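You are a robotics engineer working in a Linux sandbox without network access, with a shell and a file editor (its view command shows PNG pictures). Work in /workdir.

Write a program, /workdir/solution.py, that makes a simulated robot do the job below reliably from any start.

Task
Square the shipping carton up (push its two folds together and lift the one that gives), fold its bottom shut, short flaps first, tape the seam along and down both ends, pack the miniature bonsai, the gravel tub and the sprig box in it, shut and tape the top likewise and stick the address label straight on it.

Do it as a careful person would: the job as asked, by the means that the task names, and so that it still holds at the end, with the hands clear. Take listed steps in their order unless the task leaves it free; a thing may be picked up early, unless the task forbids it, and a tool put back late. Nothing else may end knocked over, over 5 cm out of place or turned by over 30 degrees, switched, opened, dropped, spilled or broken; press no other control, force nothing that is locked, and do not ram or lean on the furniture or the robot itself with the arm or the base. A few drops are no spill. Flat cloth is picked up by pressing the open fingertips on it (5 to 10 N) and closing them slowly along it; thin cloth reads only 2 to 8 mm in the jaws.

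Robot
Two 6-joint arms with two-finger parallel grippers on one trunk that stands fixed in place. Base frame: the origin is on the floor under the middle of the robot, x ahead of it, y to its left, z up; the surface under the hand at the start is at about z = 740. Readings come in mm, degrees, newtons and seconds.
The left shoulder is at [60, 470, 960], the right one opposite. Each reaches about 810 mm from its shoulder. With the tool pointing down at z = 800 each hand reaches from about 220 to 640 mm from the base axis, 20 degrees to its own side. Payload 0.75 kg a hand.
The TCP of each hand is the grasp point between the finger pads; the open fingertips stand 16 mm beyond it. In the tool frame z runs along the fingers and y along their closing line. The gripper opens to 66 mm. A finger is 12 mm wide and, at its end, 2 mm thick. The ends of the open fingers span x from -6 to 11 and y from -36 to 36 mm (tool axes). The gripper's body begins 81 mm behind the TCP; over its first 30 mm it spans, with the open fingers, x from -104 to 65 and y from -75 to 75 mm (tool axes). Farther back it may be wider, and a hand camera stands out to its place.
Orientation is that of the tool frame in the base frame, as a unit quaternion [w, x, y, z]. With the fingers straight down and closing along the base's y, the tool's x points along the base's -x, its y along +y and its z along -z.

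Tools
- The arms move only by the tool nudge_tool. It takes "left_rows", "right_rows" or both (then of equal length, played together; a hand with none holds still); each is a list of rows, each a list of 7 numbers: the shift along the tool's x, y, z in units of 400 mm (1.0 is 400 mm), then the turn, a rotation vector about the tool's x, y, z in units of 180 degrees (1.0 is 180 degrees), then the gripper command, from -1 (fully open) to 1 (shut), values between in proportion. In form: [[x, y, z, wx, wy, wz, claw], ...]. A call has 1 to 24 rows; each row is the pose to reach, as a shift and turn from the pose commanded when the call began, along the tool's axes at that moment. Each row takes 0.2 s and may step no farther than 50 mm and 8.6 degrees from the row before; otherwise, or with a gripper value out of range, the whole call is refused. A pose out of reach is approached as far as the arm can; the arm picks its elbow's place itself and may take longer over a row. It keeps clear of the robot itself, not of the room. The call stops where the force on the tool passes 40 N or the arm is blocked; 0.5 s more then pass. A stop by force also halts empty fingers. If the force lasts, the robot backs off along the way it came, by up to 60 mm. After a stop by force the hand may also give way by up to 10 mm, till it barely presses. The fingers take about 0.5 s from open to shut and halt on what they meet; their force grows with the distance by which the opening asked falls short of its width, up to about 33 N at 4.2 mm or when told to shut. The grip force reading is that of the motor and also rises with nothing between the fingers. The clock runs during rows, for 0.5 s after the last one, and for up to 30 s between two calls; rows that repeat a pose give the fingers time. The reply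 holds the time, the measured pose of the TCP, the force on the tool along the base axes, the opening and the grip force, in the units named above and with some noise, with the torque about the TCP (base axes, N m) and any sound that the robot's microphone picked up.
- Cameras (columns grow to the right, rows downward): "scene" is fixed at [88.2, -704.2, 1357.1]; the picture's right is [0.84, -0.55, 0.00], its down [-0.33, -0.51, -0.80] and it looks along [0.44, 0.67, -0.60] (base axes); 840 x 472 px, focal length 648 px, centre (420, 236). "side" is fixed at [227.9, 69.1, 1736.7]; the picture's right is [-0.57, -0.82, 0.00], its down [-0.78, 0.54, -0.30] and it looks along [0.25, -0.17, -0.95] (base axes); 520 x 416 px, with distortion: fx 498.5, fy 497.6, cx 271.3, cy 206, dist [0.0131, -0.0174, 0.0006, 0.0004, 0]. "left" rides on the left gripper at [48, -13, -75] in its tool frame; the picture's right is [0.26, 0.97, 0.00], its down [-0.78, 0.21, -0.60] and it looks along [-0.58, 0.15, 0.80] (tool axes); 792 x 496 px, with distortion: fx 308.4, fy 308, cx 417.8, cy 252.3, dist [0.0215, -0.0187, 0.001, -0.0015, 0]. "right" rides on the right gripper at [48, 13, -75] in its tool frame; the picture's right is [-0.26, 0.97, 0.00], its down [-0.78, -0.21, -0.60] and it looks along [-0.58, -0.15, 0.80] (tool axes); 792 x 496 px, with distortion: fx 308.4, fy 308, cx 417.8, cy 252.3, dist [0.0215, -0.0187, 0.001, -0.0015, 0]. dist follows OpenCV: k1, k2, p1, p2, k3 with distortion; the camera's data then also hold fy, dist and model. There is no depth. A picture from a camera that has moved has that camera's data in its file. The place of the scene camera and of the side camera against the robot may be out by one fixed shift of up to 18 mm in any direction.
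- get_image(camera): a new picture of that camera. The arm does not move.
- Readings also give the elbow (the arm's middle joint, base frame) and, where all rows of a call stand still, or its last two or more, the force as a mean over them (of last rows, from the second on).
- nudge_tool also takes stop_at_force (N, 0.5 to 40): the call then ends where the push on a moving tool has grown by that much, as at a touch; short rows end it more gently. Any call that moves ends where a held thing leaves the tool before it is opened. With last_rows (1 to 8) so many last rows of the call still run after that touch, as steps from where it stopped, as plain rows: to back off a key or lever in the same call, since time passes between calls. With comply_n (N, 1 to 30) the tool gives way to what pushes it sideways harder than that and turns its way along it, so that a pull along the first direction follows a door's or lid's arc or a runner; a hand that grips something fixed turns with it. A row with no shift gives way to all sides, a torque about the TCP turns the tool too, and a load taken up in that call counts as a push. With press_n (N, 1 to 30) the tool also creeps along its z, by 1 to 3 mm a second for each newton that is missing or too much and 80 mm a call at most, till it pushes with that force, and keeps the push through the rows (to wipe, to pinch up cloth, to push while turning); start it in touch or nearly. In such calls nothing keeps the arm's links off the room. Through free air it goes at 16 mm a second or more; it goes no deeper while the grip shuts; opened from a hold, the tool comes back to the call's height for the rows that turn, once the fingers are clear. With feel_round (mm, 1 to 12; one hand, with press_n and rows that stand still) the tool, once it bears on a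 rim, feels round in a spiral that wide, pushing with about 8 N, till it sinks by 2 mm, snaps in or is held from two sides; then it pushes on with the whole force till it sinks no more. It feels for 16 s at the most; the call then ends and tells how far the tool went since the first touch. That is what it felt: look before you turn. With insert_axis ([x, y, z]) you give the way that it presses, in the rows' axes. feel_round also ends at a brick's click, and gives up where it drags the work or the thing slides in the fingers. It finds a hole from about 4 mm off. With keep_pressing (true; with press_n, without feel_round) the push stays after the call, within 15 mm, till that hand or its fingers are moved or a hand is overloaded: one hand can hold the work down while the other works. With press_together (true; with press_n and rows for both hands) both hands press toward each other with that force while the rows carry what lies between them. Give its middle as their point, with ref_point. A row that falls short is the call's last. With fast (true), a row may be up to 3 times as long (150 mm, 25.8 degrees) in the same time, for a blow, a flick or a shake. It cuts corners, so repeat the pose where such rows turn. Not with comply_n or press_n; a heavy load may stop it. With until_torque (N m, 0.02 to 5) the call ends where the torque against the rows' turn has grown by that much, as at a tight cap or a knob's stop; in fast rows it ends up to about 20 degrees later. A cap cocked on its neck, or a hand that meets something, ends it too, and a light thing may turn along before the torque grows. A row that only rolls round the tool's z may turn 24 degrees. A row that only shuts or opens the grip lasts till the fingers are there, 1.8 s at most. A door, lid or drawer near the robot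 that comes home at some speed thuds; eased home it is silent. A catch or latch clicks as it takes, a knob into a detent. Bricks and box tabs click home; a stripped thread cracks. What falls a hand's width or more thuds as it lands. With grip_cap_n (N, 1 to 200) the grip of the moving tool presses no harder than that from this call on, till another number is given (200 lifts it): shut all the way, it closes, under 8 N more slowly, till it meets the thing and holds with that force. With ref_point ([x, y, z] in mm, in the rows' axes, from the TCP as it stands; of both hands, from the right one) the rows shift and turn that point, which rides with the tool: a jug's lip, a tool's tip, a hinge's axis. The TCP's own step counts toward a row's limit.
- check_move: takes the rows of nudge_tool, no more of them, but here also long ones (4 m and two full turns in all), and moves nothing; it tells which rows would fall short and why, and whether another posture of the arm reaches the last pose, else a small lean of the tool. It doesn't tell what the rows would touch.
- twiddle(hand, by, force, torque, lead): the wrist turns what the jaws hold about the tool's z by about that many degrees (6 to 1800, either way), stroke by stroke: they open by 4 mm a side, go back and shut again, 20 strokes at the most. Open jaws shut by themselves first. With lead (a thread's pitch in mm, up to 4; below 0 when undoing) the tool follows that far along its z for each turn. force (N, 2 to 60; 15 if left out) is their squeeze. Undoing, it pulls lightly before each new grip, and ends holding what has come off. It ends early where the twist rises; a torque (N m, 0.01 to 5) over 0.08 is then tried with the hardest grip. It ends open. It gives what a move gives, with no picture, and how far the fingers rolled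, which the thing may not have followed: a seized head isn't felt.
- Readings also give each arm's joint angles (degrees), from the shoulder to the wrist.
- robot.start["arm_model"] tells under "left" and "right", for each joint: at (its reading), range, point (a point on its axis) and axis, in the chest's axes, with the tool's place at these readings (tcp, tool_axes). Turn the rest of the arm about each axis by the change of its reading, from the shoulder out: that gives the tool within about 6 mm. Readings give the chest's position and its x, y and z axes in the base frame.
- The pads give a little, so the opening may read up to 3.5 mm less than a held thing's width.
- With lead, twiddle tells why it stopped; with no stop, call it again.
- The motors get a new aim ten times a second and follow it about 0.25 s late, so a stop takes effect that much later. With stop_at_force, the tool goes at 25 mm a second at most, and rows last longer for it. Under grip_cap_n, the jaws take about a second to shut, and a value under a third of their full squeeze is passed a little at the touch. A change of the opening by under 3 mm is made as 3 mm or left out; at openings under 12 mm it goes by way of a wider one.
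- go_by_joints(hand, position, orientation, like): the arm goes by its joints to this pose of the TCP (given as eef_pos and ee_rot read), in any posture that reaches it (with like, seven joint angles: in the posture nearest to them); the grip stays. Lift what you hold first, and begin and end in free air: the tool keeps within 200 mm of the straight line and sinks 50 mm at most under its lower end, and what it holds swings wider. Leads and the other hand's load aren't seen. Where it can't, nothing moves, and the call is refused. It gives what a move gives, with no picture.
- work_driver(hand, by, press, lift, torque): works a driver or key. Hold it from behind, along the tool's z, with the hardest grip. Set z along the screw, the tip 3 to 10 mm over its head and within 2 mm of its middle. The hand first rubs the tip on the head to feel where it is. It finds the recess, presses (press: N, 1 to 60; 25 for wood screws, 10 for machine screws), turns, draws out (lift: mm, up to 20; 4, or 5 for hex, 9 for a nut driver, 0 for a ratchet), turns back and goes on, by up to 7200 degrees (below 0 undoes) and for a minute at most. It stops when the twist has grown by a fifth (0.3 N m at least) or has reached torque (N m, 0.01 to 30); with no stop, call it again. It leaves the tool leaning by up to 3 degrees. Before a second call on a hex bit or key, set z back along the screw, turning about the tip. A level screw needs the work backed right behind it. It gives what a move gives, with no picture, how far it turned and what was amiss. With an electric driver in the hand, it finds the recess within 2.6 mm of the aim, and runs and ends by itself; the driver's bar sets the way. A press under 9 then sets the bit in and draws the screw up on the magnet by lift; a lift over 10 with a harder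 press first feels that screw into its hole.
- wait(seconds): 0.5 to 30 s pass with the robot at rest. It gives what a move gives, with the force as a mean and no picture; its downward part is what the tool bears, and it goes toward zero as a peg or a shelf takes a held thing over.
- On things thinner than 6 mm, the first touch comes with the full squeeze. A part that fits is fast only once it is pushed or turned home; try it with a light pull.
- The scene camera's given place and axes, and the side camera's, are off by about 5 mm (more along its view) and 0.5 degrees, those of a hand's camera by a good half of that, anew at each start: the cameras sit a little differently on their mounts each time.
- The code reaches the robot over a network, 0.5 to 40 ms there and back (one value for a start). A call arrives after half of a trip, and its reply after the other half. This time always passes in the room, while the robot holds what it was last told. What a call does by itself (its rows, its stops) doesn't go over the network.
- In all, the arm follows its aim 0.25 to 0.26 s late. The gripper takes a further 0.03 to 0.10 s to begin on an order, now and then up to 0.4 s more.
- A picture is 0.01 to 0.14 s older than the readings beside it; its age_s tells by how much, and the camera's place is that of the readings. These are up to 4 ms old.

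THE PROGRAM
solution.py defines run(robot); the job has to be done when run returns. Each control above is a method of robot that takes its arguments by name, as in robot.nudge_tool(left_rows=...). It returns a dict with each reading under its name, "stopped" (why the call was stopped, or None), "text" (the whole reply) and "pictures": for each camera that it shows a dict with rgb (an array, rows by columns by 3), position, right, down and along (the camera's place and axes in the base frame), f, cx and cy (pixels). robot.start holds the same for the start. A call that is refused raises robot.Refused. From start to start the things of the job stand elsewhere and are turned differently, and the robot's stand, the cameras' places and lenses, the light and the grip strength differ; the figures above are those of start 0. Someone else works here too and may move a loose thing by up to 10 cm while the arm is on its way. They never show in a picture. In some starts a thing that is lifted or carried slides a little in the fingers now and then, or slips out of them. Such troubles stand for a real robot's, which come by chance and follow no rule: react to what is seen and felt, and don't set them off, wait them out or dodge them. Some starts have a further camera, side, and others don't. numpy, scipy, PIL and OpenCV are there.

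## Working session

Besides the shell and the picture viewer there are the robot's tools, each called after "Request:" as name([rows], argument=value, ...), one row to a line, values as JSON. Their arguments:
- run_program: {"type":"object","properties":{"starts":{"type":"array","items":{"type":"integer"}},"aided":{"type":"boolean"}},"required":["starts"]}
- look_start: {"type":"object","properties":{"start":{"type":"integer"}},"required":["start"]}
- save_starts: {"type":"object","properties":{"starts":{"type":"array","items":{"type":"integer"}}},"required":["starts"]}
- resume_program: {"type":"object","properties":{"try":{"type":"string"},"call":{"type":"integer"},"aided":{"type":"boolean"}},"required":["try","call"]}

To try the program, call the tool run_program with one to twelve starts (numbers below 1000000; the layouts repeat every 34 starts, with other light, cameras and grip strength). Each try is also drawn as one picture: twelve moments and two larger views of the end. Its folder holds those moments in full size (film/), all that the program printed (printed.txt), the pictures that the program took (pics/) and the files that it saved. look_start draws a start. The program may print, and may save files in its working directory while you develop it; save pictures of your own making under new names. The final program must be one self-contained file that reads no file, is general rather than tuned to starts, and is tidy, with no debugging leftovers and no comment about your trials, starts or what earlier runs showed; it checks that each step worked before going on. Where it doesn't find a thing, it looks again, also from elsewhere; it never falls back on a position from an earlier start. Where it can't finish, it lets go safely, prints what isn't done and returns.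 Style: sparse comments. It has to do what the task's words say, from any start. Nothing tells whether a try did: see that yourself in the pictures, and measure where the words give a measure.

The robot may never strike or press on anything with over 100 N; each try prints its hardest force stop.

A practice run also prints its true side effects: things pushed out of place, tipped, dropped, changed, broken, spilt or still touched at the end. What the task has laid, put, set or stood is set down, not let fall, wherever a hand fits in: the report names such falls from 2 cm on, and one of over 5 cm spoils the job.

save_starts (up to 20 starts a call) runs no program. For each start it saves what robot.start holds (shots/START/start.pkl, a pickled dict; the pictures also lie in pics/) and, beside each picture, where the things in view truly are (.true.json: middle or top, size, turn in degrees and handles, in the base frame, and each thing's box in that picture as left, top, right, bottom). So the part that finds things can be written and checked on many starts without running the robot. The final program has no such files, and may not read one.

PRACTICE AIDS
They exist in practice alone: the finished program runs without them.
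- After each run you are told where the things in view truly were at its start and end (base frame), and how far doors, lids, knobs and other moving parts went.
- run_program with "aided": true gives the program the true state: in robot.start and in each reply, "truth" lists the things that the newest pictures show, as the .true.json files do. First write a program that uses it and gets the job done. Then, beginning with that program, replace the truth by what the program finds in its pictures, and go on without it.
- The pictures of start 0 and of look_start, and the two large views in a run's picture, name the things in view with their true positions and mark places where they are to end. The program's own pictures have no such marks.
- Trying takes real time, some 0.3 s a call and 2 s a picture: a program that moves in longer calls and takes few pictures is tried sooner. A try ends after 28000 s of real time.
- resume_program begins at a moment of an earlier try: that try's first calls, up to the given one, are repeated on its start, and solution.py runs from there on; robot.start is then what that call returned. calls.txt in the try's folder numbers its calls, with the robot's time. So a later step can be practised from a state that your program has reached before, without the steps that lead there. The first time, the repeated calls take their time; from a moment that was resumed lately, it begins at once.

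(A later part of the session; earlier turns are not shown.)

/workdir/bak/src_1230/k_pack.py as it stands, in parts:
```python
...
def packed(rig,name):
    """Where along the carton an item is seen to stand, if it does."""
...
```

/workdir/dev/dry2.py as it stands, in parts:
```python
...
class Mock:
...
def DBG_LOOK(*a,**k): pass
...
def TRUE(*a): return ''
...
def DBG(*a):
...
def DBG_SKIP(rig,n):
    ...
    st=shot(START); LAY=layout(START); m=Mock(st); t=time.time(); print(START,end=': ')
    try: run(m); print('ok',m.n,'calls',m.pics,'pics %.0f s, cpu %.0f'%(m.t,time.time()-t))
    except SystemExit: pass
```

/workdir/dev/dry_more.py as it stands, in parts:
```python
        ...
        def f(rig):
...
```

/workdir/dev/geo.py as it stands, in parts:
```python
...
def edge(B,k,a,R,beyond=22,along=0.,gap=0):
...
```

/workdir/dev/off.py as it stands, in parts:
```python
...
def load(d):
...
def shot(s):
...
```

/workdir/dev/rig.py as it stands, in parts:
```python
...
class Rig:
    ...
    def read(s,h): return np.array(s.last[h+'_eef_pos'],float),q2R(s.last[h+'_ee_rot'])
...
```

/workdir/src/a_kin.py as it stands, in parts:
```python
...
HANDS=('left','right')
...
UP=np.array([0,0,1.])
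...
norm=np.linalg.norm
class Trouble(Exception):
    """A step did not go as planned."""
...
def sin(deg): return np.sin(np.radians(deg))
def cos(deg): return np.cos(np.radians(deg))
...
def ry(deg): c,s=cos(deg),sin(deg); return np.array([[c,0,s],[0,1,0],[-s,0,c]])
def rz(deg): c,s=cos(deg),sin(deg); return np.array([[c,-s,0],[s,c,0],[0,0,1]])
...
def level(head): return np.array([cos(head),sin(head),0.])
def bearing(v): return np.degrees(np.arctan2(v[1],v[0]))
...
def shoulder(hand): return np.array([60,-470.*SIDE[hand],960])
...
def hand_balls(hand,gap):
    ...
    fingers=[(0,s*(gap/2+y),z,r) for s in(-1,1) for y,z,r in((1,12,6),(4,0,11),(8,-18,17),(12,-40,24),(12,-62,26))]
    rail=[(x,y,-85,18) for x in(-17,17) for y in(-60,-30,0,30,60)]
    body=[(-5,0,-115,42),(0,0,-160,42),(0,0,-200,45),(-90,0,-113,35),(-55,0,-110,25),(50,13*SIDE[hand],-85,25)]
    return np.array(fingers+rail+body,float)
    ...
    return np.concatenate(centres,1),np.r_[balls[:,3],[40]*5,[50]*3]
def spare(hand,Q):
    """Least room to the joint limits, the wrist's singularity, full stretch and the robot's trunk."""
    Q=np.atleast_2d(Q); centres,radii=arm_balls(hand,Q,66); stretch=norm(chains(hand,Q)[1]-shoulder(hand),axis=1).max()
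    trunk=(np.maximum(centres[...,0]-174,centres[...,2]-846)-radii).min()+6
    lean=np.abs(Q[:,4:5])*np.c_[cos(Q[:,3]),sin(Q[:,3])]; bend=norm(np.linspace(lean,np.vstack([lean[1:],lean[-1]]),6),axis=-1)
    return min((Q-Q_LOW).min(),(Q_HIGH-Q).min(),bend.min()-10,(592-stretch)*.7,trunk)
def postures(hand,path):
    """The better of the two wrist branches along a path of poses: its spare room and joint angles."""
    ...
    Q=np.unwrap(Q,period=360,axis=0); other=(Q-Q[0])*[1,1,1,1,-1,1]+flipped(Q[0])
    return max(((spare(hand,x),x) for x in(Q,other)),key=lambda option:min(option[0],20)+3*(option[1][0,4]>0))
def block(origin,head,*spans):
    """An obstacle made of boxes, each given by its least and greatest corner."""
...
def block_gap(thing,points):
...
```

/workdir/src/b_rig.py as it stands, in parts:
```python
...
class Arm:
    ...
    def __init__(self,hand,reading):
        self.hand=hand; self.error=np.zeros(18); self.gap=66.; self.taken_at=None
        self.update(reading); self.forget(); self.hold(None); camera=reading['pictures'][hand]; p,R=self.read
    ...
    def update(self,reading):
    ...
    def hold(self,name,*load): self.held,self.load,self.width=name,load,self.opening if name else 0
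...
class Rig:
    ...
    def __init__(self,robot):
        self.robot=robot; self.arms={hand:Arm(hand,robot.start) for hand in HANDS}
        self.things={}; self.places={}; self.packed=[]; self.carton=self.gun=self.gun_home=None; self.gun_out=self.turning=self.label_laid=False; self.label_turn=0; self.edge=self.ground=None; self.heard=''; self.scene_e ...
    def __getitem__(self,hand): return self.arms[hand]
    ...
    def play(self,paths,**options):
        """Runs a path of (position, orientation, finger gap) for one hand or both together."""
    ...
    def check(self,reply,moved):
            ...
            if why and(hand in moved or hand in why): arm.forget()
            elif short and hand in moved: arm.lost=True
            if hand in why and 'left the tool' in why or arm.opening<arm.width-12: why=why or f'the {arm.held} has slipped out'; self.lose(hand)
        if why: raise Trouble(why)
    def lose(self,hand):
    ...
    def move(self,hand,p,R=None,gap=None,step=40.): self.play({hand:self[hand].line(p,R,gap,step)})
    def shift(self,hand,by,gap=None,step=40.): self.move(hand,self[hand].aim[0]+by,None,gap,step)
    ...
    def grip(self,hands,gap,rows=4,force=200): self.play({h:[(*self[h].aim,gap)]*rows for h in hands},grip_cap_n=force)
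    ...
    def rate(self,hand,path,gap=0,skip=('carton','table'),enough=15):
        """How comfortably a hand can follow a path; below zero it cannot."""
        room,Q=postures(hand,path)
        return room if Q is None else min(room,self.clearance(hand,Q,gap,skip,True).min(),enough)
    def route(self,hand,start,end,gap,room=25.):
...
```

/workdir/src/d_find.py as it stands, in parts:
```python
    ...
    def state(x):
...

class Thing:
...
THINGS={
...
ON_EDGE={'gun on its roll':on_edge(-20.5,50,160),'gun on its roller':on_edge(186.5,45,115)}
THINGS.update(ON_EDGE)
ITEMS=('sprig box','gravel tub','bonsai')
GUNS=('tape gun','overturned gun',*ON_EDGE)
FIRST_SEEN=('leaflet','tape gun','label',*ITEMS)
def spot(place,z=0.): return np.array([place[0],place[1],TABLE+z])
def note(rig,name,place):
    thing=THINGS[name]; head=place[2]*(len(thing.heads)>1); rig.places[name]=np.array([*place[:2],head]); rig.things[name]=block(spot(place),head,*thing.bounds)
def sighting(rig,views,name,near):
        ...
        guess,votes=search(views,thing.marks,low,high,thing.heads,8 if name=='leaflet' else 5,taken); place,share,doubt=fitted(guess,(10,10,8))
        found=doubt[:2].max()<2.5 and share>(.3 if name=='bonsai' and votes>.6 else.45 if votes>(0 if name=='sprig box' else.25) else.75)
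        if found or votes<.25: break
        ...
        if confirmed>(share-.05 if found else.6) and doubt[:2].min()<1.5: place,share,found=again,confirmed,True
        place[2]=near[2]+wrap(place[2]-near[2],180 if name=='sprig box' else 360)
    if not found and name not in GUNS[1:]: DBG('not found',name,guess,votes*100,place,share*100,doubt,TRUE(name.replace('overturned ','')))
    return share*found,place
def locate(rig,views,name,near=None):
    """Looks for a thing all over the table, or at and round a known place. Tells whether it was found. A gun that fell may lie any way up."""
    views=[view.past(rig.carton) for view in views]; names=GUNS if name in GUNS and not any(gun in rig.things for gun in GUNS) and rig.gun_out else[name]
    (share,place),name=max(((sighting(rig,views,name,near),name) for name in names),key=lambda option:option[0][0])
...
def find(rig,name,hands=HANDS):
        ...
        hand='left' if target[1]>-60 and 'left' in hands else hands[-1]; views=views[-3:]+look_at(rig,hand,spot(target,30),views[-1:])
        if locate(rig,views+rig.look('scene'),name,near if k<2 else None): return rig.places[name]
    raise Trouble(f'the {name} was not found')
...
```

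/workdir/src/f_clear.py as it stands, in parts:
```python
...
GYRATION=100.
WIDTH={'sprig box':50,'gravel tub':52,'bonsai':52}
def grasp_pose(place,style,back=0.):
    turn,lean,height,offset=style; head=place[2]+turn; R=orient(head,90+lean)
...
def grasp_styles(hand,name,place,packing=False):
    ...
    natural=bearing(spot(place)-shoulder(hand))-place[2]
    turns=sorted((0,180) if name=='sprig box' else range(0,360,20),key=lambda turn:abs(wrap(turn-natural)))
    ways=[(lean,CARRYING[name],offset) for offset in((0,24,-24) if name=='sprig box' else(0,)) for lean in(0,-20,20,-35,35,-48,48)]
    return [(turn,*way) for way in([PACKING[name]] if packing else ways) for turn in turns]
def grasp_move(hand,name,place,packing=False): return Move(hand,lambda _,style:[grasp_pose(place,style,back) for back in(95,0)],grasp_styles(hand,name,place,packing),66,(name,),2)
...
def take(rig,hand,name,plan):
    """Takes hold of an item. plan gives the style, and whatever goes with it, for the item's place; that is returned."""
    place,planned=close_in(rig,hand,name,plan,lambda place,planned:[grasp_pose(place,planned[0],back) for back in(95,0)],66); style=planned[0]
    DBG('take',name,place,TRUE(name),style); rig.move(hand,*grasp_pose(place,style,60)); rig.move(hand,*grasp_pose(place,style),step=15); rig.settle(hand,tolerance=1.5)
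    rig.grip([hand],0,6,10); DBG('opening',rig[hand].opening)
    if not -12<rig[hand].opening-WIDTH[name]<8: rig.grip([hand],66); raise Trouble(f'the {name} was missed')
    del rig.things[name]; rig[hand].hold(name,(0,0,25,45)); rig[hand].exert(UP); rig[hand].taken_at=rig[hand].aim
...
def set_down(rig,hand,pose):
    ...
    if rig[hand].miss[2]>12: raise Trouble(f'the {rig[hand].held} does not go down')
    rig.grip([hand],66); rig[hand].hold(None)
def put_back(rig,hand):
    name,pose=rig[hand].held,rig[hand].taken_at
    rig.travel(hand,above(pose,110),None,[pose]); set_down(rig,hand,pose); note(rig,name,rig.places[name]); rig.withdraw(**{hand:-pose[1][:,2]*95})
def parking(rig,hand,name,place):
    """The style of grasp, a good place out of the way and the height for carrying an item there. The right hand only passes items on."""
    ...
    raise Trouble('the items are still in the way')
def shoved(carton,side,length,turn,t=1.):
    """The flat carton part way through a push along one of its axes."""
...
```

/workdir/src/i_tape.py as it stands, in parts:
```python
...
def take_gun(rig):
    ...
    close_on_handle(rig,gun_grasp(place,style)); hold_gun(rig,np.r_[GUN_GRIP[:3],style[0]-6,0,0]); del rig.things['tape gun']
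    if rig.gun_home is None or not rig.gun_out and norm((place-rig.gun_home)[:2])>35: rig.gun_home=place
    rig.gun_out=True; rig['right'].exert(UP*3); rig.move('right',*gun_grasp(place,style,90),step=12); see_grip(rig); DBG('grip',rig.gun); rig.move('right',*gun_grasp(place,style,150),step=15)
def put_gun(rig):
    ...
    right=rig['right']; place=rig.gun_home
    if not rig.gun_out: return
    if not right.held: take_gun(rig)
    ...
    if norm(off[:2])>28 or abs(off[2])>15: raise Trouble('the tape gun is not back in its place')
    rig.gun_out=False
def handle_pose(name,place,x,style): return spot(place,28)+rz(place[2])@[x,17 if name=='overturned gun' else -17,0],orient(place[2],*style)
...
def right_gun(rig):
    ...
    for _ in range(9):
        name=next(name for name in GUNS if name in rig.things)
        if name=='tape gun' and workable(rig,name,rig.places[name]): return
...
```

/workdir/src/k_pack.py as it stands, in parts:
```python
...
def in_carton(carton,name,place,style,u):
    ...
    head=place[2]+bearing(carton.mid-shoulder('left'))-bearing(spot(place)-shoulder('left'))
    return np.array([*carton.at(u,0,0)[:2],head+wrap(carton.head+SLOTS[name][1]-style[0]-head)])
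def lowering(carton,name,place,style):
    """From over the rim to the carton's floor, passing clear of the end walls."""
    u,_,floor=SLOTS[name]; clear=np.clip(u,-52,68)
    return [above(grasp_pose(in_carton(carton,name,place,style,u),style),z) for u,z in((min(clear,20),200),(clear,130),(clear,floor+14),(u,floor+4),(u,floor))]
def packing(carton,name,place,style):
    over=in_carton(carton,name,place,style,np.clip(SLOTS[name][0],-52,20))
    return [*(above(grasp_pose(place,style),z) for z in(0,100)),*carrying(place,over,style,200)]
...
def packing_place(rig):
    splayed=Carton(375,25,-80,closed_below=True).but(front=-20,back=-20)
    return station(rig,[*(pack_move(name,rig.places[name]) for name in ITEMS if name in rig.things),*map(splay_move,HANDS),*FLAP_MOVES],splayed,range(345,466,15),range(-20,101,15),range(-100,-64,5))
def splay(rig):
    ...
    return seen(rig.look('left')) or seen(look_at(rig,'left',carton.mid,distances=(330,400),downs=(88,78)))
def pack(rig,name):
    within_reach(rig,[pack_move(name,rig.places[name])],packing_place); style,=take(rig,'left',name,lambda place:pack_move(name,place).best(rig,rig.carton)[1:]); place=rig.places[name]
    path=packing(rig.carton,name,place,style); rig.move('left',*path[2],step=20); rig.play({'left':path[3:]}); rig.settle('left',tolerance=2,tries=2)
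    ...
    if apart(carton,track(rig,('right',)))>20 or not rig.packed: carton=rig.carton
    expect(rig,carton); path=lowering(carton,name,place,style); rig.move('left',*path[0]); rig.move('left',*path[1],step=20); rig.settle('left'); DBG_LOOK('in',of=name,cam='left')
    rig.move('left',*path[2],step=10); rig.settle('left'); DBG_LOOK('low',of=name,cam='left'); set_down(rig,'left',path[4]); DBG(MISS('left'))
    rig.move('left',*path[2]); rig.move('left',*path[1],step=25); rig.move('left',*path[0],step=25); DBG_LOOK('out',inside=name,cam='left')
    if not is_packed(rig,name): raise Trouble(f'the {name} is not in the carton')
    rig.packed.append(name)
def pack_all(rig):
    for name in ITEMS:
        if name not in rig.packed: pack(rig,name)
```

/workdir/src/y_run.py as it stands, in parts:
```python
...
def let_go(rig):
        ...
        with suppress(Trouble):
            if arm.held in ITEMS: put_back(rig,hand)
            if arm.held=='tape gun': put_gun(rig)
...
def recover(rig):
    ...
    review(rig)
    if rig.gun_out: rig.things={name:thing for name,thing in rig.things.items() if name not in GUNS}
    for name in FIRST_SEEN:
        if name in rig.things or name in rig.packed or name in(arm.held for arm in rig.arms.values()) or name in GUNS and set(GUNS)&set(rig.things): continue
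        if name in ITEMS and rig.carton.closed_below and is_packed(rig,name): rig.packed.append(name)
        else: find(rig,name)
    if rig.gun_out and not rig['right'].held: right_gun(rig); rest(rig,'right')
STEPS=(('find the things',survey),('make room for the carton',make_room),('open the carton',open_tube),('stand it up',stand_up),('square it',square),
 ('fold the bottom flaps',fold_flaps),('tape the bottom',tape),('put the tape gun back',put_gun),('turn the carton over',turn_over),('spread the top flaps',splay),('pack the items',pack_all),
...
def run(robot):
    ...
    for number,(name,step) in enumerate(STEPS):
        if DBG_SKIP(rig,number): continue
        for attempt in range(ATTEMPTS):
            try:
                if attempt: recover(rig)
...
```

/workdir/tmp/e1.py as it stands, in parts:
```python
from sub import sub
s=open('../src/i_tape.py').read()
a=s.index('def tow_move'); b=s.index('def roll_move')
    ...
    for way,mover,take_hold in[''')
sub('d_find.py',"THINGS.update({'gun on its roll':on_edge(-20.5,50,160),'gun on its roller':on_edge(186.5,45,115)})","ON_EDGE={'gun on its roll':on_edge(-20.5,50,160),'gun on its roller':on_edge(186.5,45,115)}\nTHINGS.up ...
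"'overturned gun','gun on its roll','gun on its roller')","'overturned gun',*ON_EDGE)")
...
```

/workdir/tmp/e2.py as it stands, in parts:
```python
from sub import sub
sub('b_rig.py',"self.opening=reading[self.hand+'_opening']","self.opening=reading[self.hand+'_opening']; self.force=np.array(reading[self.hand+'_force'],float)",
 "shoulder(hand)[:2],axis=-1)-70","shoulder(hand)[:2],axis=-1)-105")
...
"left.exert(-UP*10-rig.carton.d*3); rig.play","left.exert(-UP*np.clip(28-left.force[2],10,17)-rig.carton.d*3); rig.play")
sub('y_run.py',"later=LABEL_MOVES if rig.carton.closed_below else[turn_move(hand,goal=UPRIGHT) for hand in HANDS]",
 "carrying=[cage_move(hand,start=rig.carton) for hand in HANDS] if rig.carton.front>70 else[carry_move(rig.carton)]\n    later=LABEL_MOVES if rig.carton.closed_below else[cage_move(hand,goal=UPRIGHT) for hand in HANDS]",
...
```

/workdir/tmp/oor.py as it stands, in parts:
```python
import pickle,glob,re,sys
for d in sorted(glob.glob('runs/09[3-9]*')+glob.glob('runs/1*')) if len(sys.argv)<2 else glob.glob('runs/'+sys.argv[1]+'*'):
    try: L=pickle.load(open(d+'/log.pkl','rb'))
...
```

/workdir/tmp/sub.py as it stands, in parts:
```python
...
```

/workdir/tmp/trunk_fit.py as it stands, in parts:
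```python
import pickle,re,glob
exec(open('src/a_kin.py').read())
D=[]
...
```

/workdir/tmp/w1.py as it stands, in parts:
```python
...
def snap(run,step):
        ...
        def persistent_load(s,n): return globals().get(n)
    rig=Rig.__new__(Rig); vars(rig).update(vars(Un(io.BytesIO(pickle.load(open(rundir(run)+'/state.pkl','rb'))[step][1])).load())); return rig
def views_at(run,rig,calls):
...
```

```bash
cd /workdir/tmp && cat > ed.py <<'EOF'
from sub import sub
sub('a_kin.py',
"    rail=[(x,y,-85,18) for x in(-17,17) for y in(-60,-30,0,30,60)]\n",
"    rail=[(x,y,-85,18) for x in(-17,17) for y in(-60,-30,0,30,60)]+[(-15,y,-113,16) for y in(-60,60)]\n",
"def spare(hand,Q):","def spare(hand,Q,margin=0.):",
"-radii).min()+6\n","-radii).min()+3-margin\n",
"def postures(hand,path):","def postures(hand,path,margin=0.):",
"(spare(hand,x),x)","(spare(hand,x,margin),x)")
sub('b_rig.py',
"self.gap=66.; self.taken_at=None","self.gap=66.; self.margin=0.; self.taken_at=None",
"self.packed=[]; self.carton=self.gun=self.gun_home=None; self.gun_out=self.turning","self.packed=[]; self.astray=set(); self.carton=self.gun=self.gun_home=None; self.turning",
"""            elif short and hand in moved: arm.lost=True
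""","""            elif short and hand in moved: arm.lost=True
            if why and hand in moved and "robot's body" in reply['text']: arm.margin+=min(short,20)+4
""",
"room,Q=postures(hand,path)\n","room,Q=postures(hand,path,self[hand].margin)\n")
sub('d_find.py',
"""THINGS.update(ON_EDGE)
ITEMS=('sprig box','gravel tub','bonsai')
GUNS=('tape gun','overturned gun',*ON_EDGE)
""","""def on_side(name,middle,body,marks):
    \"\"\"A round item as it lies after a fall, with its top toward +x.\"\"\"
    parts=placed([*THINGS[name].parts,('solid',body)],np.array([-middle,0,26.5]),ry(90))
    return Thing(parts,marks,range(-180,180,10),((-middle,-27,0),(middle,27,54)))
ON_SIDE={
 'sprig box on its side':Thing([('purple',brick((-45,-17.5,0),(45,17.5,50)))],[('purple',patch(-42,42,-14,14,49,7)),('purple',patch(-42,42,-14,14,18,14))],range(-90,90,10),((-45,-18,0),(45,18,50))),
 'gravel tub on its side':on_side('gravel tub',31,drum(0,0,0,52,25),[('green',np.array([(26,24*sin(a),26+24*cos(a)) for a in range(-70,71,5)])),('solid',patch(-26,10,-16,16,30,7))]),
 'bonsai on its side':on_side('bonsai',43,drum(0,0,0,26,21,25),[('red',np.vstack([disc(22,0,z,15) for z in(18,36)])),('solid',patch(-38,-18,-15,15,30,5))])}
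THINGS.update(**ON_EDGE,**ON_SIDE)
ITEMS=('sprig box','gravel tub','bonsai')
GUNS=('tape gun','overturned gun',*ON_EDGE)
WAYS_UP={'tape gun':GUNS,'leaflet':('leaflet',),'label':('label',),**{item:(item,item+' on its side') for item in ITEMS}}
KIND={name:kind for kind,names in WAYS_UP.items() for name in names}
def known_as(rig,kind): return next((name for name in WAYS_UP[kind] if name in rig.things),None)
def items_out(rig): return list(filter(None,(known_as(rig,item) for item in ITEMS)))
""",
"rig.places[name]=np.array([*place[:2],head]);","rig.places[name]=rig.places[KIND[name]]=np.array([*place[:2],head]);",
"(.3 if name=='bonsai' and votes>.6 else.45 if votes>(0 if name=='sprig box' else.25) else.75)","(.3 if KIND[name]=='bonsai' and votes>.6 else.45 if votes>(0 if KIND[name]=='sprig box' else.25) else.75)",
"180 if name=='sprig box' else 360)","180 if KIND[name]=='sprig box' else 360)",
"if not found and name not in GUNS[1:]: DBG('not found',name,guess,votes*100,place,share*100,doubt,TRUE(name.replace('overturned ','')))","if not found and name in WAYS_UP or KIND[name] in ITEMS and rig.carton and not known_as(rig,KIND[name]): DBG('found' if found else 'not found',name,guess,votes*100,place,share*100,doubt,TRUE(KIND[name]))",
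"Tells whether it was found. A gun that fell may lie any way up.","Tells whether it was found. What fell may lie any way up.",
"names=GUNS if name in GUNS and not any(gun in rig.things for gun in GUNS) and rig.gun_out else[name]","names=WAYS_UP[KIND[name]] if rig.carton and not known_as(rig,KIND[name]) else[name]",
"        if locate(rig,views+rig.look('scene'),name,near if k<2 else None): return","        if(k or name in rig.things) and locate(rig,views+rig.look('scene'),name,near if k<2 else None): return")
sub('i_tape.py',
"if rig.gun_home is None or not rig.gun_out and norm","if rig.gun_home is None or 'tape gun' not in rig.astray and norm",
"rig.gun_out=True;","rig.astray.add('tape gun');",
"if not rig.gun_out: return","if 'tape gun' not in rig.astray: return",
"rig.gun_out=False","rig.astray.remove('tape gun')",
"name=next(name for name in GUNS if name in rig.things)","name=known_as(rig,'tape gun')")
sub('y_run.py',
"if arm.held in ITEMS: put_back","if KIND.get(arm.held) in ITEMS: put_back",
"""    if rig.gun_out: rig.things={name:thing for name,thing in rig.things.items() if name not in GUNS}
    for name in FIRST_SEEN:
        if name in rig.things or name in rig.packed or name in(arm.held for arm in rig.arms.values()) or name in GUNS and set(GUNS)&set(rig.things): continue
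""","""    rig.things={name:thing for name,thing in rig.things.items() if KIND.get(name) not in rig.astray}
    for name in FIRST_SEEN:
        if known_as(rig,name) or name in rig.packed or name in(KIND.get(arm.held) for arm in rig.arms.values()): continue
""",
"""    if rig.gun_out and not rig['right'].held: right_gun(rig); rest(rig,'right')
""","""    if 'tape gun' in rig.astray and not rig['right'].held: right_gun(rig); rest(rig,'right')
    for name in set(items_out(rig))&set(ROLLED): stand_item(rig,name)
""",
"""        if DBG_SKIP(rig,number): continue
""","""        if DBG_SKIP(rig,number): continue
        for arm in rig.arms.values(): arm.margin=0.
""")
sub('k_pack.py',
"carton.head+SLOTS[name][1]","carton.head+SLOTS[KIND[name]][1]",
"u,_,floor=SLOTS[name];","u,_,floor=SLOTS[KIND[name]];",
"np.clip(SLOTS[name][0],-52,20)","np.clip(SLOTS[KIND[name]][0],-52,20)",
"for name in ITEMS if name in rig.things)","for name in items_out(rig))",
"""def pack(rig,name):
    within_reach(""","""def pack(rig,item):
    if not can_make(rig,[pack_move(known_as(rig,item),rig.places[item])]): make_room(rig)
    name=known_as(rig,item); within_reach(""",
"DBG_LOOK('in',of=name,cam='left')","DBG_LOOK('in',of=item,cam='left')",
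"DBG_LOOK('low',of=name,cam='left')","DBG_LOOK('low',of=item,cam='left')",
"inside=name,cam='left')\n    if not is_packed(rig,name): raise Trouble(f'the {name} is not in the carton')\n    rig.packed.append(name)","inside=item,cam='left')\n    if not is_packed(rig,item): raise Trouble(f'the {item} is not in the carton')\n    rig.packed.append(item)",
"""    for name in ITEMS:
        if name not in rig.packed: pack(rig,name)""","""    for item in ITEMS:
        if item not in rig.packed: pack(rig,item)""")
s=open('/workdir/src/f_clear.py').read()
old_parking=s[s.index('def parking(rig'):s.index('def shoved(')]
sub('f_clear.py',
"WIDTH={'sprig box':50,'gravel tub':52,'bonsai':52}\n","ROLLED={'gravel tub on its side':14,'bonsai on its side':-15}\n",
"turns=sorted((0,180) if name=='sprig box' else","item=KIND[name]; turns=sorted((0,180) if item=='sprig box' else",
"ways=[(lean,CARRYING[name],offset) for offset in((0,24,-24) if name=='sprig box' else(0,)) for lean in(0,-20,20,-35,35,-48,48)]","ways=[(lean,CARRYING[item],offset) for offset in((0,24,-24) if item=='sprig box' else(0,)) for lean in(0,-20,20,-35,35,-48,42)]",
"[PACKING[name]] if packing","[PACKING[item]] if packing",
"    place,planned=close_in(rig,hand,name,plan,","    rig.astray.add(KIND[name]); place,planned=close_in(rig,hand,name,plan,",
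"DBG('take',name,place,TRUE(name),style)","DBG('take',name,place,TRUE(KIND[name]),style)",
"if not -12<rig[hand].opening-WIDTH[name]<8:","if not -12<rig[hand].opening-2*THINGS[name].bounds[0][1][1]<6:",
"    rig.grip([hand],66); rig[hand].hold(None)\n","    rig.grip([hand],66); rig.astray.discard(KIND[rig[hand].held]); rig[hand].hold(None)\n",
old_parking,'''def standing_up(rig,hand,name,place):
    """A leaning grasp of an item on its side, the rating of that plan, and the pose, leaning the other way, that stands it up."""
    options=[]
    for (turn,lean,after),way,heading in product(((180,-50,40),(0,40,-50)),(0,25,-25),(0,30,-30,60,-60,90,-90,135,-135,180)):
        style=(turn,lean,26,ROLLED[name]*cos(turn)); goal=place+np.r_[level(place[2])[:2]*way,heading]; upright=(turn,after,CARRYING[KIND[name]],0)
        rating=min(rig.rate(hand,[grasp_pose(*at,back) for back in(95,0)],66,(name,'table'),6) for at in((place,style),(goal,upright)))
        options.append((style,rating,grasp_pose(goal,upright)))
    return max(options,key=lambda option:option[1])
def stand_item(rig,name):
    """Stands an item up that has fallen over."""
    hand=max(HANDS,key=lambda hand:standing_up(rig,hand,name,rig.places[name])[1]); arm=rig[hand]
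    _,_,arm.taken_at=take(rig,hand,name,partial(standing_up,rig,hand,name))
    arm.held=KIND[name]; rig.places[arm.held]=np.r_[arm.taken_at[0][:2],0]; rig.shift(hand,UP*50,step=20); put_back(rig,hand)
def parking(rig,hand,name,place):
    """The style of grasp, a good place out of the way and the height for carrying an item there. The right hand only passes items on."""
    others=[thing for other,thing in rig.things.items() if other!=name]; length,width,_=THINGS[name].bounds[0][1]; skip=(name,'table')
    def room(points): return np.min([block_gap(thing,points) for thing in others],0)
    line=parking_line(rig) if hand=='left' else 70; points=rig.ground[(room(rig.ground+UP*9)>width+12)&(rig.ground[:,1]>=line-120)]
    cost=norm(points-spot(place),axis=1)+6*np.maximum(80-room(points+UP*9),0)+5*np.maximum(line-points[:,1],0)*(hand=='left')+400*(points[:,1]<line-70)
    least=min(5,best_grasp(rig,hand,name,place)); move=grasp_move(hand,name,place); points=points[np.argsort(cost)]; footprint=patch(-length,length,-width,width,9,12)
    styles=[style for style in move.styles if move.rate(rig,rig.carton,style)>=least]; near=(0,30,-30,60,-60)
    usual=product((245,290),[7],points[:120],near,[styles[:3]]); unusual=product([290],[4],points[::3],(*near,90,-90),[styles[:10]])
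    for beside,enough,point,turn,styles in(*usual,*unusual):
        swing=bearing(point-shoulder(hand))-bearing(spot(place)-shoulder(hand)); goal=np.array([*point[:2],place[2]+swing+turn])
        if room(footprint@rz(goal[2]).T+point).min()<8 or best_grasp(rig,'left',name,goal,beside*(hand=='left'))<enough: continue
        lift=20 if room(np.linspace(spot(place,20),point+UP*20,20))[2:].min()>=np.hypot(length,width) else 105
        for style in styles:
            if rig.rate(hand,carrying(place,goal,style,lift)[::3]+[grasp_pose(goal,style,back) for back in(0,95)],66,skip)>=least-2: return style,goal,lift
    raise Trouble(f'there is no place for the {name}')
def make_room(rig):
    """Moves the items to the left, away from where the carton is worked on: the largest first, and before it what hems it in."""
    parked=[]
    def ease(job): return min(1,best_grasp(rig,*job,rig.places[job[1]]))
    for _ in range(8):
        items=sorted(items_out(rig),key=lambda name:(KIND[name]!='sprig box',-rig.places[name][1]))
        names=[name for name in items if name not in parked and rig.places[name][1]<parking_line(rig)-15 or best_grasp(rig,'left',name,rig.places[name],290)<3]
        if not names: return
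        job=max(product(HANDS,names),key=ease); neighbours=[name for name in items if norm((rig.places[name]-rig.places[job[1]])[:2])<110]
        hand,name=job if ease(job)>-2 else max(product(HANDS,neighbours),key=ease)
        style,goal,lift=take(rig,hand,name,partial(parking,rig,hand,name))
        path=carrying(rig.places[name],goal,style,lift); rig.move(hand,*path[0],step=20); rig.play({hand:path}); set_down(rig,hand,grasp_pose(goal,style))
        note(rig,name,goal); rig.move(hand,*grasp_pose(goal,style,95),step=25); parked+=[name]*(hand=='left'); DBG('parked',name,goal,lift)
    raise Trouble('the items are still in the way')
''')
EOF
python3 ed.py && cd .. && grep -n "WIDTH\|gun_out" src/*.py dev/*.py | cut -c1-200; cat > dev/dry3.py <<'EOF'
# Monte Carlo dry run from real surveys: python3 dev/dry3.py seed_from seed_to laststep [-v]
import sys
A=[a for a in sys.argv[1:] if a[0]!='-']; V='-v' in sys.argv; sys.argv=['x']+['-v']*V
exec(open('/workdir/dev/dry2.py').read())
class Un(pickle.Unpickler):
    def persistent_load(s,n): return globals().get(n)
if not os.path.exists('tmp/surveys.pkl'):
    S={}
    for d in sorted(glob.glob('runs/09[3-9]*')+glob.glob('runs/1*')):
        try: r=vars(Un(io.BytesIO(pickle.load(open(d+'/state.pkl','rb'))[1][1])).load())
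        except Exception: continue
        S[int(d.split('start')[1])%34]=(r['places'],vars(r['carton']),r['edge'],r['ground'])
    pickle.dump(S,open('tmp/surveys.pkl','wb')); print(sorted(S))
S=pickle.load(open('tmp/surveys.pkl','rb')); ALL=STEPS
def locate(rig,views,name,near=None): note(rig,name,near); return True
def survey(rig):
    places,c,rig.edge,rig.ground=S[START]; rng=np.random.default_rng(SEED)
    for hand in HANDS: rest(rig,hand) if rig.things.update(x=block(UP,0,((0,0,0),(1,1,1)))) is None else 0
    del rig.things['x']
    for n,p in places.items(): note(rig,n,p)
    expect(rig,Carton(0,0,0).but(**c))
    if SEED>=34:
        for _ in range(50):
            n=ITEMS[rng.integers(3)]; p=rig.places[n]+np.r_[level(rng.uniform(0,360))[:2]*rng.uniform(50,100),rng.uniform(-20,20)]; l,w,_=THINGS[n].bounds[0][1]
            pts=patch(-l,l,-w,w,5,12)@rz(p[2]).T+spot(p)
            if min(block_gap(t,pts).min() for k,t in rig.things.items() if k!=n)>10 and p[0]>rig.edge[1]+35 and p[1]<rig.ground[:,1].max()+10: note(rig,n,p); break
    DBG(rig.places,rig.carton)
STEPS=((ALL[0][0],survey),)+ALL[1:int(A[2])+1]
for SEED in range(int(A[0]),int(A[1])):
    START=SEED%34
    if START not in S: continue
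    m=Mock(shot(START)); t=time.time(); f=io.StringIO()
    try:
        with contextlib.redirect_stdout(sys.stdout if V else f): run(m)
        print(SEED,'ok',m.n,'cpu %.0f'%(time.time()-t),flush=True)
    except SystemExit: print(SEED,'FAIL',f.getvalue().strip()[-300:],'cpu %.0f'%(time.time()-t),flush=True)
EOF
timeout 500 python3 dev/dry3.py 26 27 1 -v 2>&1 | tail -20 | cut -c1-250
```

```text
dev/x_flip.py:2:    rig.gun_out=True; rig.gun_home=rig.places['tape gun'] if rig.gun_home is None else rig.gun_home; del rig.things['tape gun']; p,R=rig['right'].pose
dev/x_tow.py:2:    rig.gun_out=True; rig.gun_home=rig.places['tape gun']; del rig.things['tape gun']; rig.places['tape gun']=np.array([655,-504,139.])
[0, 1, 2, 3, 4, 5, 6, 7, 8, 9, 10, 11, 12, 13, 14, 15, 16, 17, 18, 19, 20, 21, 22, 23, 24, 25, 26, 27, 28, 29, 30, 31, 32, 33]
== 0 find the things 0
   leaflet=813,-350,-94 tape gun=520,-582,12.6 label=535,106,-92 sprig box=486,-26,-10.3 gravel tub=348,81,0 bonsai=288,-11.6,0 <528,-217,-93.4 s2.0L 0,0,0,0>
== 1 make room for the carton 4
   take sprig box 486,-26,-10.3  0,-35,24,0
   opening 50
   parked sprig box 490,290,16.3 105
   take gravel tub 348,81,0  300,0,45,0
   opening 50
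   parked gravel tub 350,290,22 20
   take bonsai 288,-11.6,0  320,0,28,0
   opening 50
   parked bonsai 290,240,50 20
The carton is packed, taped and labelled.
26 ok 34 cpu 1
```

```bash
cd /workdir && (timeout 560 python3 dev/dry3.py 0 136 1 > tmp/d1.txt 2>&1 &) ; timeout 560 python3 dev/dry3.py 0 34 15 > tmp/d2.txt 2>&1; grep -c ok tmp/d1.txt; grep -v " ok" tmp/d1.txt | cut -c1-250; awk '{printf "%s:%s/%s ",$1,$3,$5}' tmp/d1.txt; echo; cut -c1-250 tmp/d2.txt | paste -sd' '
```

```text
132
8 FAIL Trouble in the step "make room for the carton": the items are still in the way
make_room:81 the items are still in the way cpu 2
76 FAIL Trouble in the step "make room for the carton": the items are still in the way
make_room:81 the items are still in the way cpu 2
99 FAIL Trouble in the step "make room for the carton": there is no place for the sprig box
make_room:78 take:26 close_in:67 parking:67 there is no place for the sprig box cpu 8
110 FAIL Trouble in the step "make room for the carton": the items are still in the way
make_room:81 the items are still in the way cpu 2
0:35/1 1:34/1 2:45/1 3:34/1 4:34/1 5:34/1 6:34/1 7:24/0 8:Trouble/the make_room:81:items/still 9:34/1 10:34/1 11:25/1 12:34/1 13:34/1 14:45/1 15:34/1 16:34/1 17:34/0 18:34/0 19:34/1 20:34/0 21:24/0 22:34/1 23:34/1 24:34/1 25:34/1 26:34/1 27:45/1 28:34/1 29:34/1 30:34/1 31:34/1 32:34/1 33:34/1 34:34/1 35:34/1 36:45/1 37:34/0 38:34/0 39:34/1 40:34/1 41:25/1 42:34/0 43:34/1 44:34/1 45:25/0 46:34/1 47:34/1 48:45/1 49:34/1 50:34/1 51:34/1 52:24/0 53:34/1 54:34/1 55:34/1 56:35/1 57:24/0 58:34/1 59:34/1 60:47/2 61:45/1 62:34/1 63:34/1 64:34/1 65:44/1 66:34/1 67:34/1 68:34/1 69:34/1 70:45/1 71:34/1 72:34/1 73:34/0 74:34/1 75:14/0 76:Trouble/the make_room:81:items/still 77:34/1 78:34/1 79:36/1 80:34/1 81:24/0 82:45/1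 83:34/1 84:34/1 85:34/1 86:34/0 87:34/1 88:34/0 89:24/0 90:34/1 91:34/0 92:34/1 93:34/1 94:34/1 95:45/1 96:34/1 97:34/1 98:34/1 99:Trouble/the make_room:78:close_in:67/there 100:34/1 101:34/1 102:34/1 103:34/1 104:45/1 105:34/1 106:34/1 107:44/1 108:34/1 109:24/0 110:Trouble/the make_room:81:items/still 111:24/0 112:34/1 113:14/0 114:34/1 115:34/1 116:55/1 117:34/1 118:34/1 119:34/1 120:34/1 121:34/1 122:34/1 123:24/0 124:34/1 125:34/1 126:34/1 127:24/0 128:34/1 129:45/1 130:34/1 131:34/1 132:34/1 133:34/8 134:35/1 135:24/0 
0 ok 608 cpu 42 1 ok 629 cpu 26 2 ok 612 cpu 33 3 ok 612 cpu 39 4 ok 626 cpu 36 5 ok 621 cpu 32 6 ok 633 cpu 35 7 ok 593 cpu 33 8 FAIL Trouble in the step "make room for the carton": the items are still in the way make_room:81 the items are still in the way cpu 2 9 ok 618 cpu 26 10 ok 609 cpu 37 11 ok 614 cpu 39 12 ok 621 cpu 38 13 ok 593 cpu 37 14 ok 607 cpu 28 15 ok 627 cpu 33 16 ok 620 cpu 19
```

```bash
cd /workdir && python3 dev/dry3.py 8 9 1 -v | cut -c1-220 | grep -v opening; python3 dev/dry3.py 99 100 1 -v | cut -c1-220| grep -v opening; python3 -c "
import pickle
S=pickle.load(open('tmp/surveys.pkl','rb'))
for k in sorted(S): g=S[k][3]; print(k,g[:,0].min(),g[:,0].max(),g[:,1].max(),S[k][0]['label'].round(),end=' | ')"
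```

```text
== 0 find the things 0
   leaflet=843,-156,-101 tape gun=614,-565,10.6 label=535,200,-62 sprig box=424,234,-81 gravel tub=316,-1.9,0 bonsai=500,31,0 <425,-164,-90.3 s2.0L 0,0,0,0>
== 1 make room for the carton 4
   take sprig box 424,234,-81  180,20,24,24
   parked sprig box 420,310,-73 20
   take bonsai 500,31,0  320,-20,28,0
   parked bonsai 520,350,30 105
   take gravel tub 316,-1.9,0  300,0,45,0
   parked gravel tub 350,310,33 20
   take bonsai 520,350,0  340,0,28,0
   parked bonsai 520,350,0 20
   take bonsai 520,350,0  340,0,28,0
   parked bonsai 520,350,0 20
   take bonsai 520,350,0  340,0,28,0
   parked bonsai 520,350,0 20
   take bonsai 520,350,0  340,0,28,0
   parked bonsai 520,350,0 20
   take bonsai 520,350,0  340,0,28,0
   parked bonsai 520,350,0 20
Trouble in the step "make room for the carton": the items are still in the way
make_room:81 the items are still in the way
8 FAIL  cpu 2
== 0 find the things 0
   leaflet=873,-204,-90 tape gun=585,-516,3.7 label=669,160,-82 sprig box=512,75,32 gravel tub=394,54,0 bonsai=485,235,0 <505,-148,-102.0 s2.0L 0,0,0,0>
== 1 make room for the carton 4
Trouble in the step "make room for the carton": there is no place for the sprig box
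make_room:78 take:26 close_in:67 parking:67 there is no place for the sprig box
99 FAIL  cpu 7
0 290.0 550.0 470.0 [605. 211. -88.] | 1 260.0 550.0 420.0 [508. 170. -90.] | 2 300.0 550.0 430.0 [561. 171. -90.] | 3 290.0 550.0 390.0 [602. 121. -83.] | 4 350.0 550.0 420.0 [661. 105. -91.] | 5 300.0 550.0 370.0 [585.  68. -73.] | 6 260.0 550.0 420.0 [ 513.  212. -109.] | 7 300.0 550.0 470.0 [556. 228. -89.] | 8 350.0 550.0 370.0 [535. 200. -62.] | 9 300.0 550.0 420.0 [ 508.  196. -101.] | 10 330.0 550.0 370.0 [637. 114. -64.] | 11 350.0 550.0 470.0 [610. 269. -90.] | 12 290.0 550.0 360.0 [ 601.  143. -120.] | 13 300.0 550.0 470.0 [539. 309. -61.] | 14 300.0 550.0 320.0 [601.  85. -73.] | 15 350.0 550.0 420.0 [666.  94. -99.] | 16 340.0 550.0 370.0 [ 566.   60. -102.] | 17 290.0 550.0 430.0 [574. 226. -85.] | 18 300.0 550.0 420.0 [608. 148. -88.] | 19 290.0 550.0 420.0 [601. 125. -83.] | 20 300.0 550.0 420.0 [592. 173. -88.] | 21 300.0 550.0 470.0 [566. 230. -82.] | 22 260.0 550.0 360.0 [ 560.  111. -105.] | 23 290.0 550.0 420.0 [594. 169. -89.] | 24 350.0 550.0 420.0 [ 584.  113. -114.] | 25 300.0 550.0 470.0 [ 589.  260. -111.] | 26 280.0 550.0 320.0 [535. 106. -92.] | 27 260.0 550.0 320.0 [500.  92. -81.] | 28 300.0 550.0 320.0 [ 593.   35. -101.] | 29 290.0 550.0 470.0 [557. 227. -89.] | 30 290.0 550.0 330.0 [ 573.  131. -118.] | 31 390.0 550.0 420.0 [669. 160. -82.] | 32 290.0 550.0 320.0 [574.  87. -74.] | 33 290.0 550.0 410.0 [554. 157. -82.] | 
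```

```bash
cd /workdir/tmp && cat > ed.py <<'EOF'
from sub import sub
s=open('/workdir/src/f_clear.py').read()
old=s[s.index('def make_room('):s.index('        style,goal,lift=take(')]
sub('f_clear.py',
"def parking(rig,hand,name,place):",'''def supposing(rig,name,place):
    """The scene as it would be with an item in another place."""
    other=copy(rig); other.things,other.places=dict(rig.things),dict(rig.places); note(other,name,place)
    return other
def ready(rig,name): return best_grasp(rig,'left',name,rig.places[name],290)>=3
def parking(rig,hand,name,place):''',
"    usual=product(","    spared=[other for other in items_out(rig) if other!=name and rig.places[other][1]>line-120 and ready(rig,other)]\n    usual=product(",
"<enough: continue\n","<enough: continue\n        if not all(ready(supposing(rig,name,goal),other) for other in spared): continue\n",
old,'''def next_to_park(rig,names):
    """The hand and the item to move now: one of those named, or a neighbour that hems it in."""
    def ease(job): return min(1,best_grasp(rig,*job,rig.places[job[1]]))
    jobs=list(product(HANDS,names)); most=max(map(ease,jobs))
    for name in items_out(rig) if most<-2 else():
        away=supposing(rig,name,np.zeros(3))
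        if any(best_grasp(away,*job,rig.places[job[1]])>most+2 for job in jobs): jobs+=product(HANDS,[name])
    for hand,name in sorted(jobs,key=ease,reverse=True):
        with suppress(Trouble):
            if ease((hand,name))>-12 and parking(rig,hand,name,rig.places[name]): return hand,name
    raise Trouble(f'there is no way to move the {names[0]} aside')
def make_room(rig):
    """Moves the items to the left, the largest first, away from where the carton is worked on."""
    parked=[]
    for _ in range(8):
        items=sorted(items_out(rig),key=lambda name:(KIND[name]!='sprig box',-rig.places[name][1]))
        names=[name for name in items if name not in parked and rig.places[name][1]<parking_line(rig)-15 or not ready(rig,name)]
        if not names: return
        hand,name=next_to_park(rig,names)
''')
EOF
python3 ed.py && cd .. && (timeout 560 python3 dev/dry3.py 0 200 1 > tmp/d1.txt 2>&1 &) ; timeout 560 python3 dev/dry3.py 200 400 1 > tmp/d2.txt 2>&1; sleep 5; cat tmp/d1.txt tmp/d2.txt > tmp/a.txt; grep -c ok tmp/a.txt; grep -v " ok" tmp/a.txt | cut -c1-250; grep ok tmp/a.txt | awk '{print $3}' | sort | uniq -c | paste -sd' '
```

```text
388
240 FAIL Trouble in the step "make room for the carton": there is no way to move the bonsai aside
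make_room:93 next_to_park:85 there is no way to move the bonsai aside cpu 1
298 FAIL Trouble in the step "make room for the carton": there is no way to move the sprig box aside
make_room:93 next_to_park:85 there is no way to move the sprig box aside cpu 1
371 FAIL Trouble in the step "make room for the carton": the sprig box does not go down
make_room:95 set_down:34 the sprig box does not go down cpu 2
      6 14      50 24       6 25     277 34      15 35       1 36       1 44      31 45       1 47
```

```bash
cd /workdir && for s in 240 298 371; do python3 dev/dry3.py $s $((s+1)) 1 -v | cut -c1-220 | grep -v opening; done
```

```text
== 0 find the things 0
   leaflet=819,-199,-90 tape gun=468,-506,9.8 label=561,171,-90 sprig box=329,106,25 gravel tub=450,233,0 bonsai=627,57,0 <456,-104,-90.1 s2.0L 0,0,0,0>
== 1 make room for the carton 4
   take sprig box 329,106,25  0,0,24,0
   parked sprig box 330,310,48 20
   take gravel tub 450,233,0  320,0,45,0
   parked gravel tub 460,310,9.4 20
Trouble in the step "make room for the carton": there is no way to move the bonsai aside
make_room:93 next_to_park:85 there is no way to move the bonsai aside
240 FAIL  cpu 1
== 0 find the things 0
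   leaflet=813,-350,-94 tape gun=520,-582,12.6 label=535,106,-92 sprig box=563,-1.8,-15.5 gravel tub=348,81,0 bonsai=288,-11.6,0 <528,-217,-93.4 s2.0L 0,0,0,0>
== 1 make room for the carton 4
   take gravel tub 348,81,0  300,0,45,0
   parked gravel tub 350,290,22 20
   take bonsai 288,-11.6,0  300,0,28,0
   parked bonsai 460,290,40 20
Trouble in the step "make room for the carton": there is no way to move the sprig box aside
make_room:93 next_to_park:85 there is no way to move the sprig box aside
298 FAIL  cpu 1
== 0 find the things 0
   leaflet=873,-204,-90 tape gun=585,-516,3.7 label=669,160,-82 sprig box=575,90,40 gravel tub=394,54,0 bonsai=554,265,0 <505,-148,-102.0 s2.0L 0,0,0,0>
== 1 make room for the carton 4
   take bonsai 554,265,0  340,0,28,0
   parked bonsai 550,310,4.4 20
   take gravel tub 394,54,0  300,0,45,0
   parked gravel tub 390,310,25 20
   take sprig box 575,90,40  0,-48,24,-24
Trouble in the step "make room for the carton": the sprig box does not go down
make_room:95 set_down:34 the sprig box does not go down
371 FAIL  cpu 2
```

```bash
cd /workdir && cat > tmp/x_rec2.py <<'EOF'
def experiment(rig):
    del rig.things['sprig box']; rig.astray.add('sprig box'); recover(rig)
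    return True
LAST=10
EOF
./bx 113_start63 10 592 tmp/x_rec2.py; sed -n 590,594p runs/113_start63/calls.txt
```

```text
590 741.5 s nudge_tool
591 743.2 s nudge_tool
592 745.6 s nudge_tool
593 746.9 s nudge_tool
594 748.2 s nudge_tool
```

Request:
resume_program(try="113_start63", call=592, aided=true)

```text
start 63: the program ran to its end; ended at 1497 s after 651 calls; force stops 0; side effects: post sprigs was dropped, not set down; sprig box was let fall 10 cm into its place; picture: runs/115_start63/film.png
truly, at the start (base frame, mm): shipping carton middle [416.0, -97.0, 742.0], turned -96.0 degrees; miniature bonsai middle [385.0, 78.0, 783.0], turned -136.0 degrees; shipping carton inside top [367.0, -93.0, 818.0], turned -96.0 degrees; gravel tub middle [288.0, 58.0, 771.0], turned 5.0 degrees; sprig box middle [320.0, 242.0, 757.0], turned 75.0 degrees; address label middle [555.0, 220.0, 815.0], turned -90.0 degrees; shipping carton left bottom flap middle [330.0, -54.0, 748.0], turned to 0.0 degrees (shut 90.0, open 0.0); shipping carton front bottom flap middle [323.0, -88.0, 742.0], turned to 0.0 degrees (shut 90.0, open 0.0); shipping carton left wall middle [419.0, -62.0, 748.0], turned to 2.0 degrees (shut 90.0, open 0.0); shipping carton back bottom flap middle [308.0, -237.0, 751.0], turned to 0.0 degrees (shut 90.0, open 0.0); shipping carton right bottom flap middle [308.0, -273.0, 744.0], turned to -0.0 degrees (shut 90.0, open 0.0); shipping carton back wall middle [401.0, -247.0, 751.0], turned to 178.0 degrees (shut 90.0, open 0.0); shipping carton left top flap middle [509.0, -71.0, 748.0], turned to 0.0 degrees (shut 90.0, open 0.0); shipping carton right wall middle [398.0, -282.0, 744.0], turned to 2.0 degrees (shut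 90.0, open 0.0); shipping carton front top flap middle [509.0, -107.0, 742.0], turned to 0.0 degrees (shut 90.0, open 0.0); shipping carton back top flap middle [495.0, -256.0, 751.0], turned to 0.0 degrees (shut 90.0, open 0.0)
truly, at the end (base frame, mm): shipping carton middle [419.0, 39.0, 797.0], turned -101.0 degrees; miniature bonsai middle [430.0, 304.0, 783.0], turned -111.0 degrees; shipping carton inside top [343.0, 53.0, 748.0], turned -101.0 degrees; gravel tub middle [431.0, 454.0, 771.0], turned 61.0 degrees; sprig box middle [391.0, 334.0, 765.0], turned 64.0 degrees; address label middle [555.0, 220.0, 815.0], turned -90.0 degrees; shipping carton left top flap middle [363.0, 160.0, 887.0], turned to -0.0 degrees (shut 90.0, open 0.0); red tape gun middle [468.0, -459.0, 769.0], turned 9.0 degrees; shipping carton left wall middle [363.0, 160.0, 797.0], turned to 87.4 degrees (shut 90.0, open 0.0); shipping carton back top flap middle [253.0, 64.0, 889.0], turned to -21.0 degrees (shut 90.0, open 0.0); shipping carton right top flap middle [322.0, -60.0, 887.0], turned to 0.0 degrees (shut 90.0, open 0.0); label feeder middle [581.0, 220.0, 777.0], turned -90.0 degrees; shipping carton left bottom flap middle [357.0, 122.0, 746.0], turned to 89.9 degrees (shut 90.0, open 0.0); shipping carton front top flap middle [432.0, 37.0, 889.0], turned to -20.2 degrees (shut 90.0, open 0.0); shipping carton back wall middle [266.0, 61.0, 797.0], turned to 92.6 degrees (shut 90.0, open 0.0); shipping carton right wall middle [322.0, -60.0, 797.0], turned to 87.4 degrees (shut 90.0, open 0.0)
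truly, parts that move: shipping carton left bottom flap turns from 90 (shut) to 0 (open) degrees: 0 at the start, -0.1 to 141.2 on the way, 89.9 at the end; shipping carton front bottom flap turns from 90 (shut) to 0 (open) degrees: 0 at the start, -5 to 90.3 on the way, 90.2 at the end; shipping carton left wall turns from 90 (shut) to 0 (open) degrees: 2 at the start, 2 to 134.5 on the way, 87.4 at the end; shipping carton back bottom flap turns from 90 (shut) to 0 (open) degrees: 0 at the start, -5.1 to 90.3 on the way, 90.2 at the end; shipping carton right bottom flap turns from 90 (shut) to 0 (open) degrees: -0 at the start, -0.1 to 141 on the way, 89.9 at the end; shipping carton back wall turns from 90 (shut) to 0 (open) degrees: 178 at the start, 45.5 to 178 on the way, 92.6 at the end; shipping carton left top flap turns from 90 (shut) to 0 (open) degrees: 0 at the start, 0 to 0 on the way, -0 at the end; shipping carton right wall turns from 90 (shut) to 0 (open) degrees: 2 at the start, 2 to 134.5 on the way, 87.4 at the end
```

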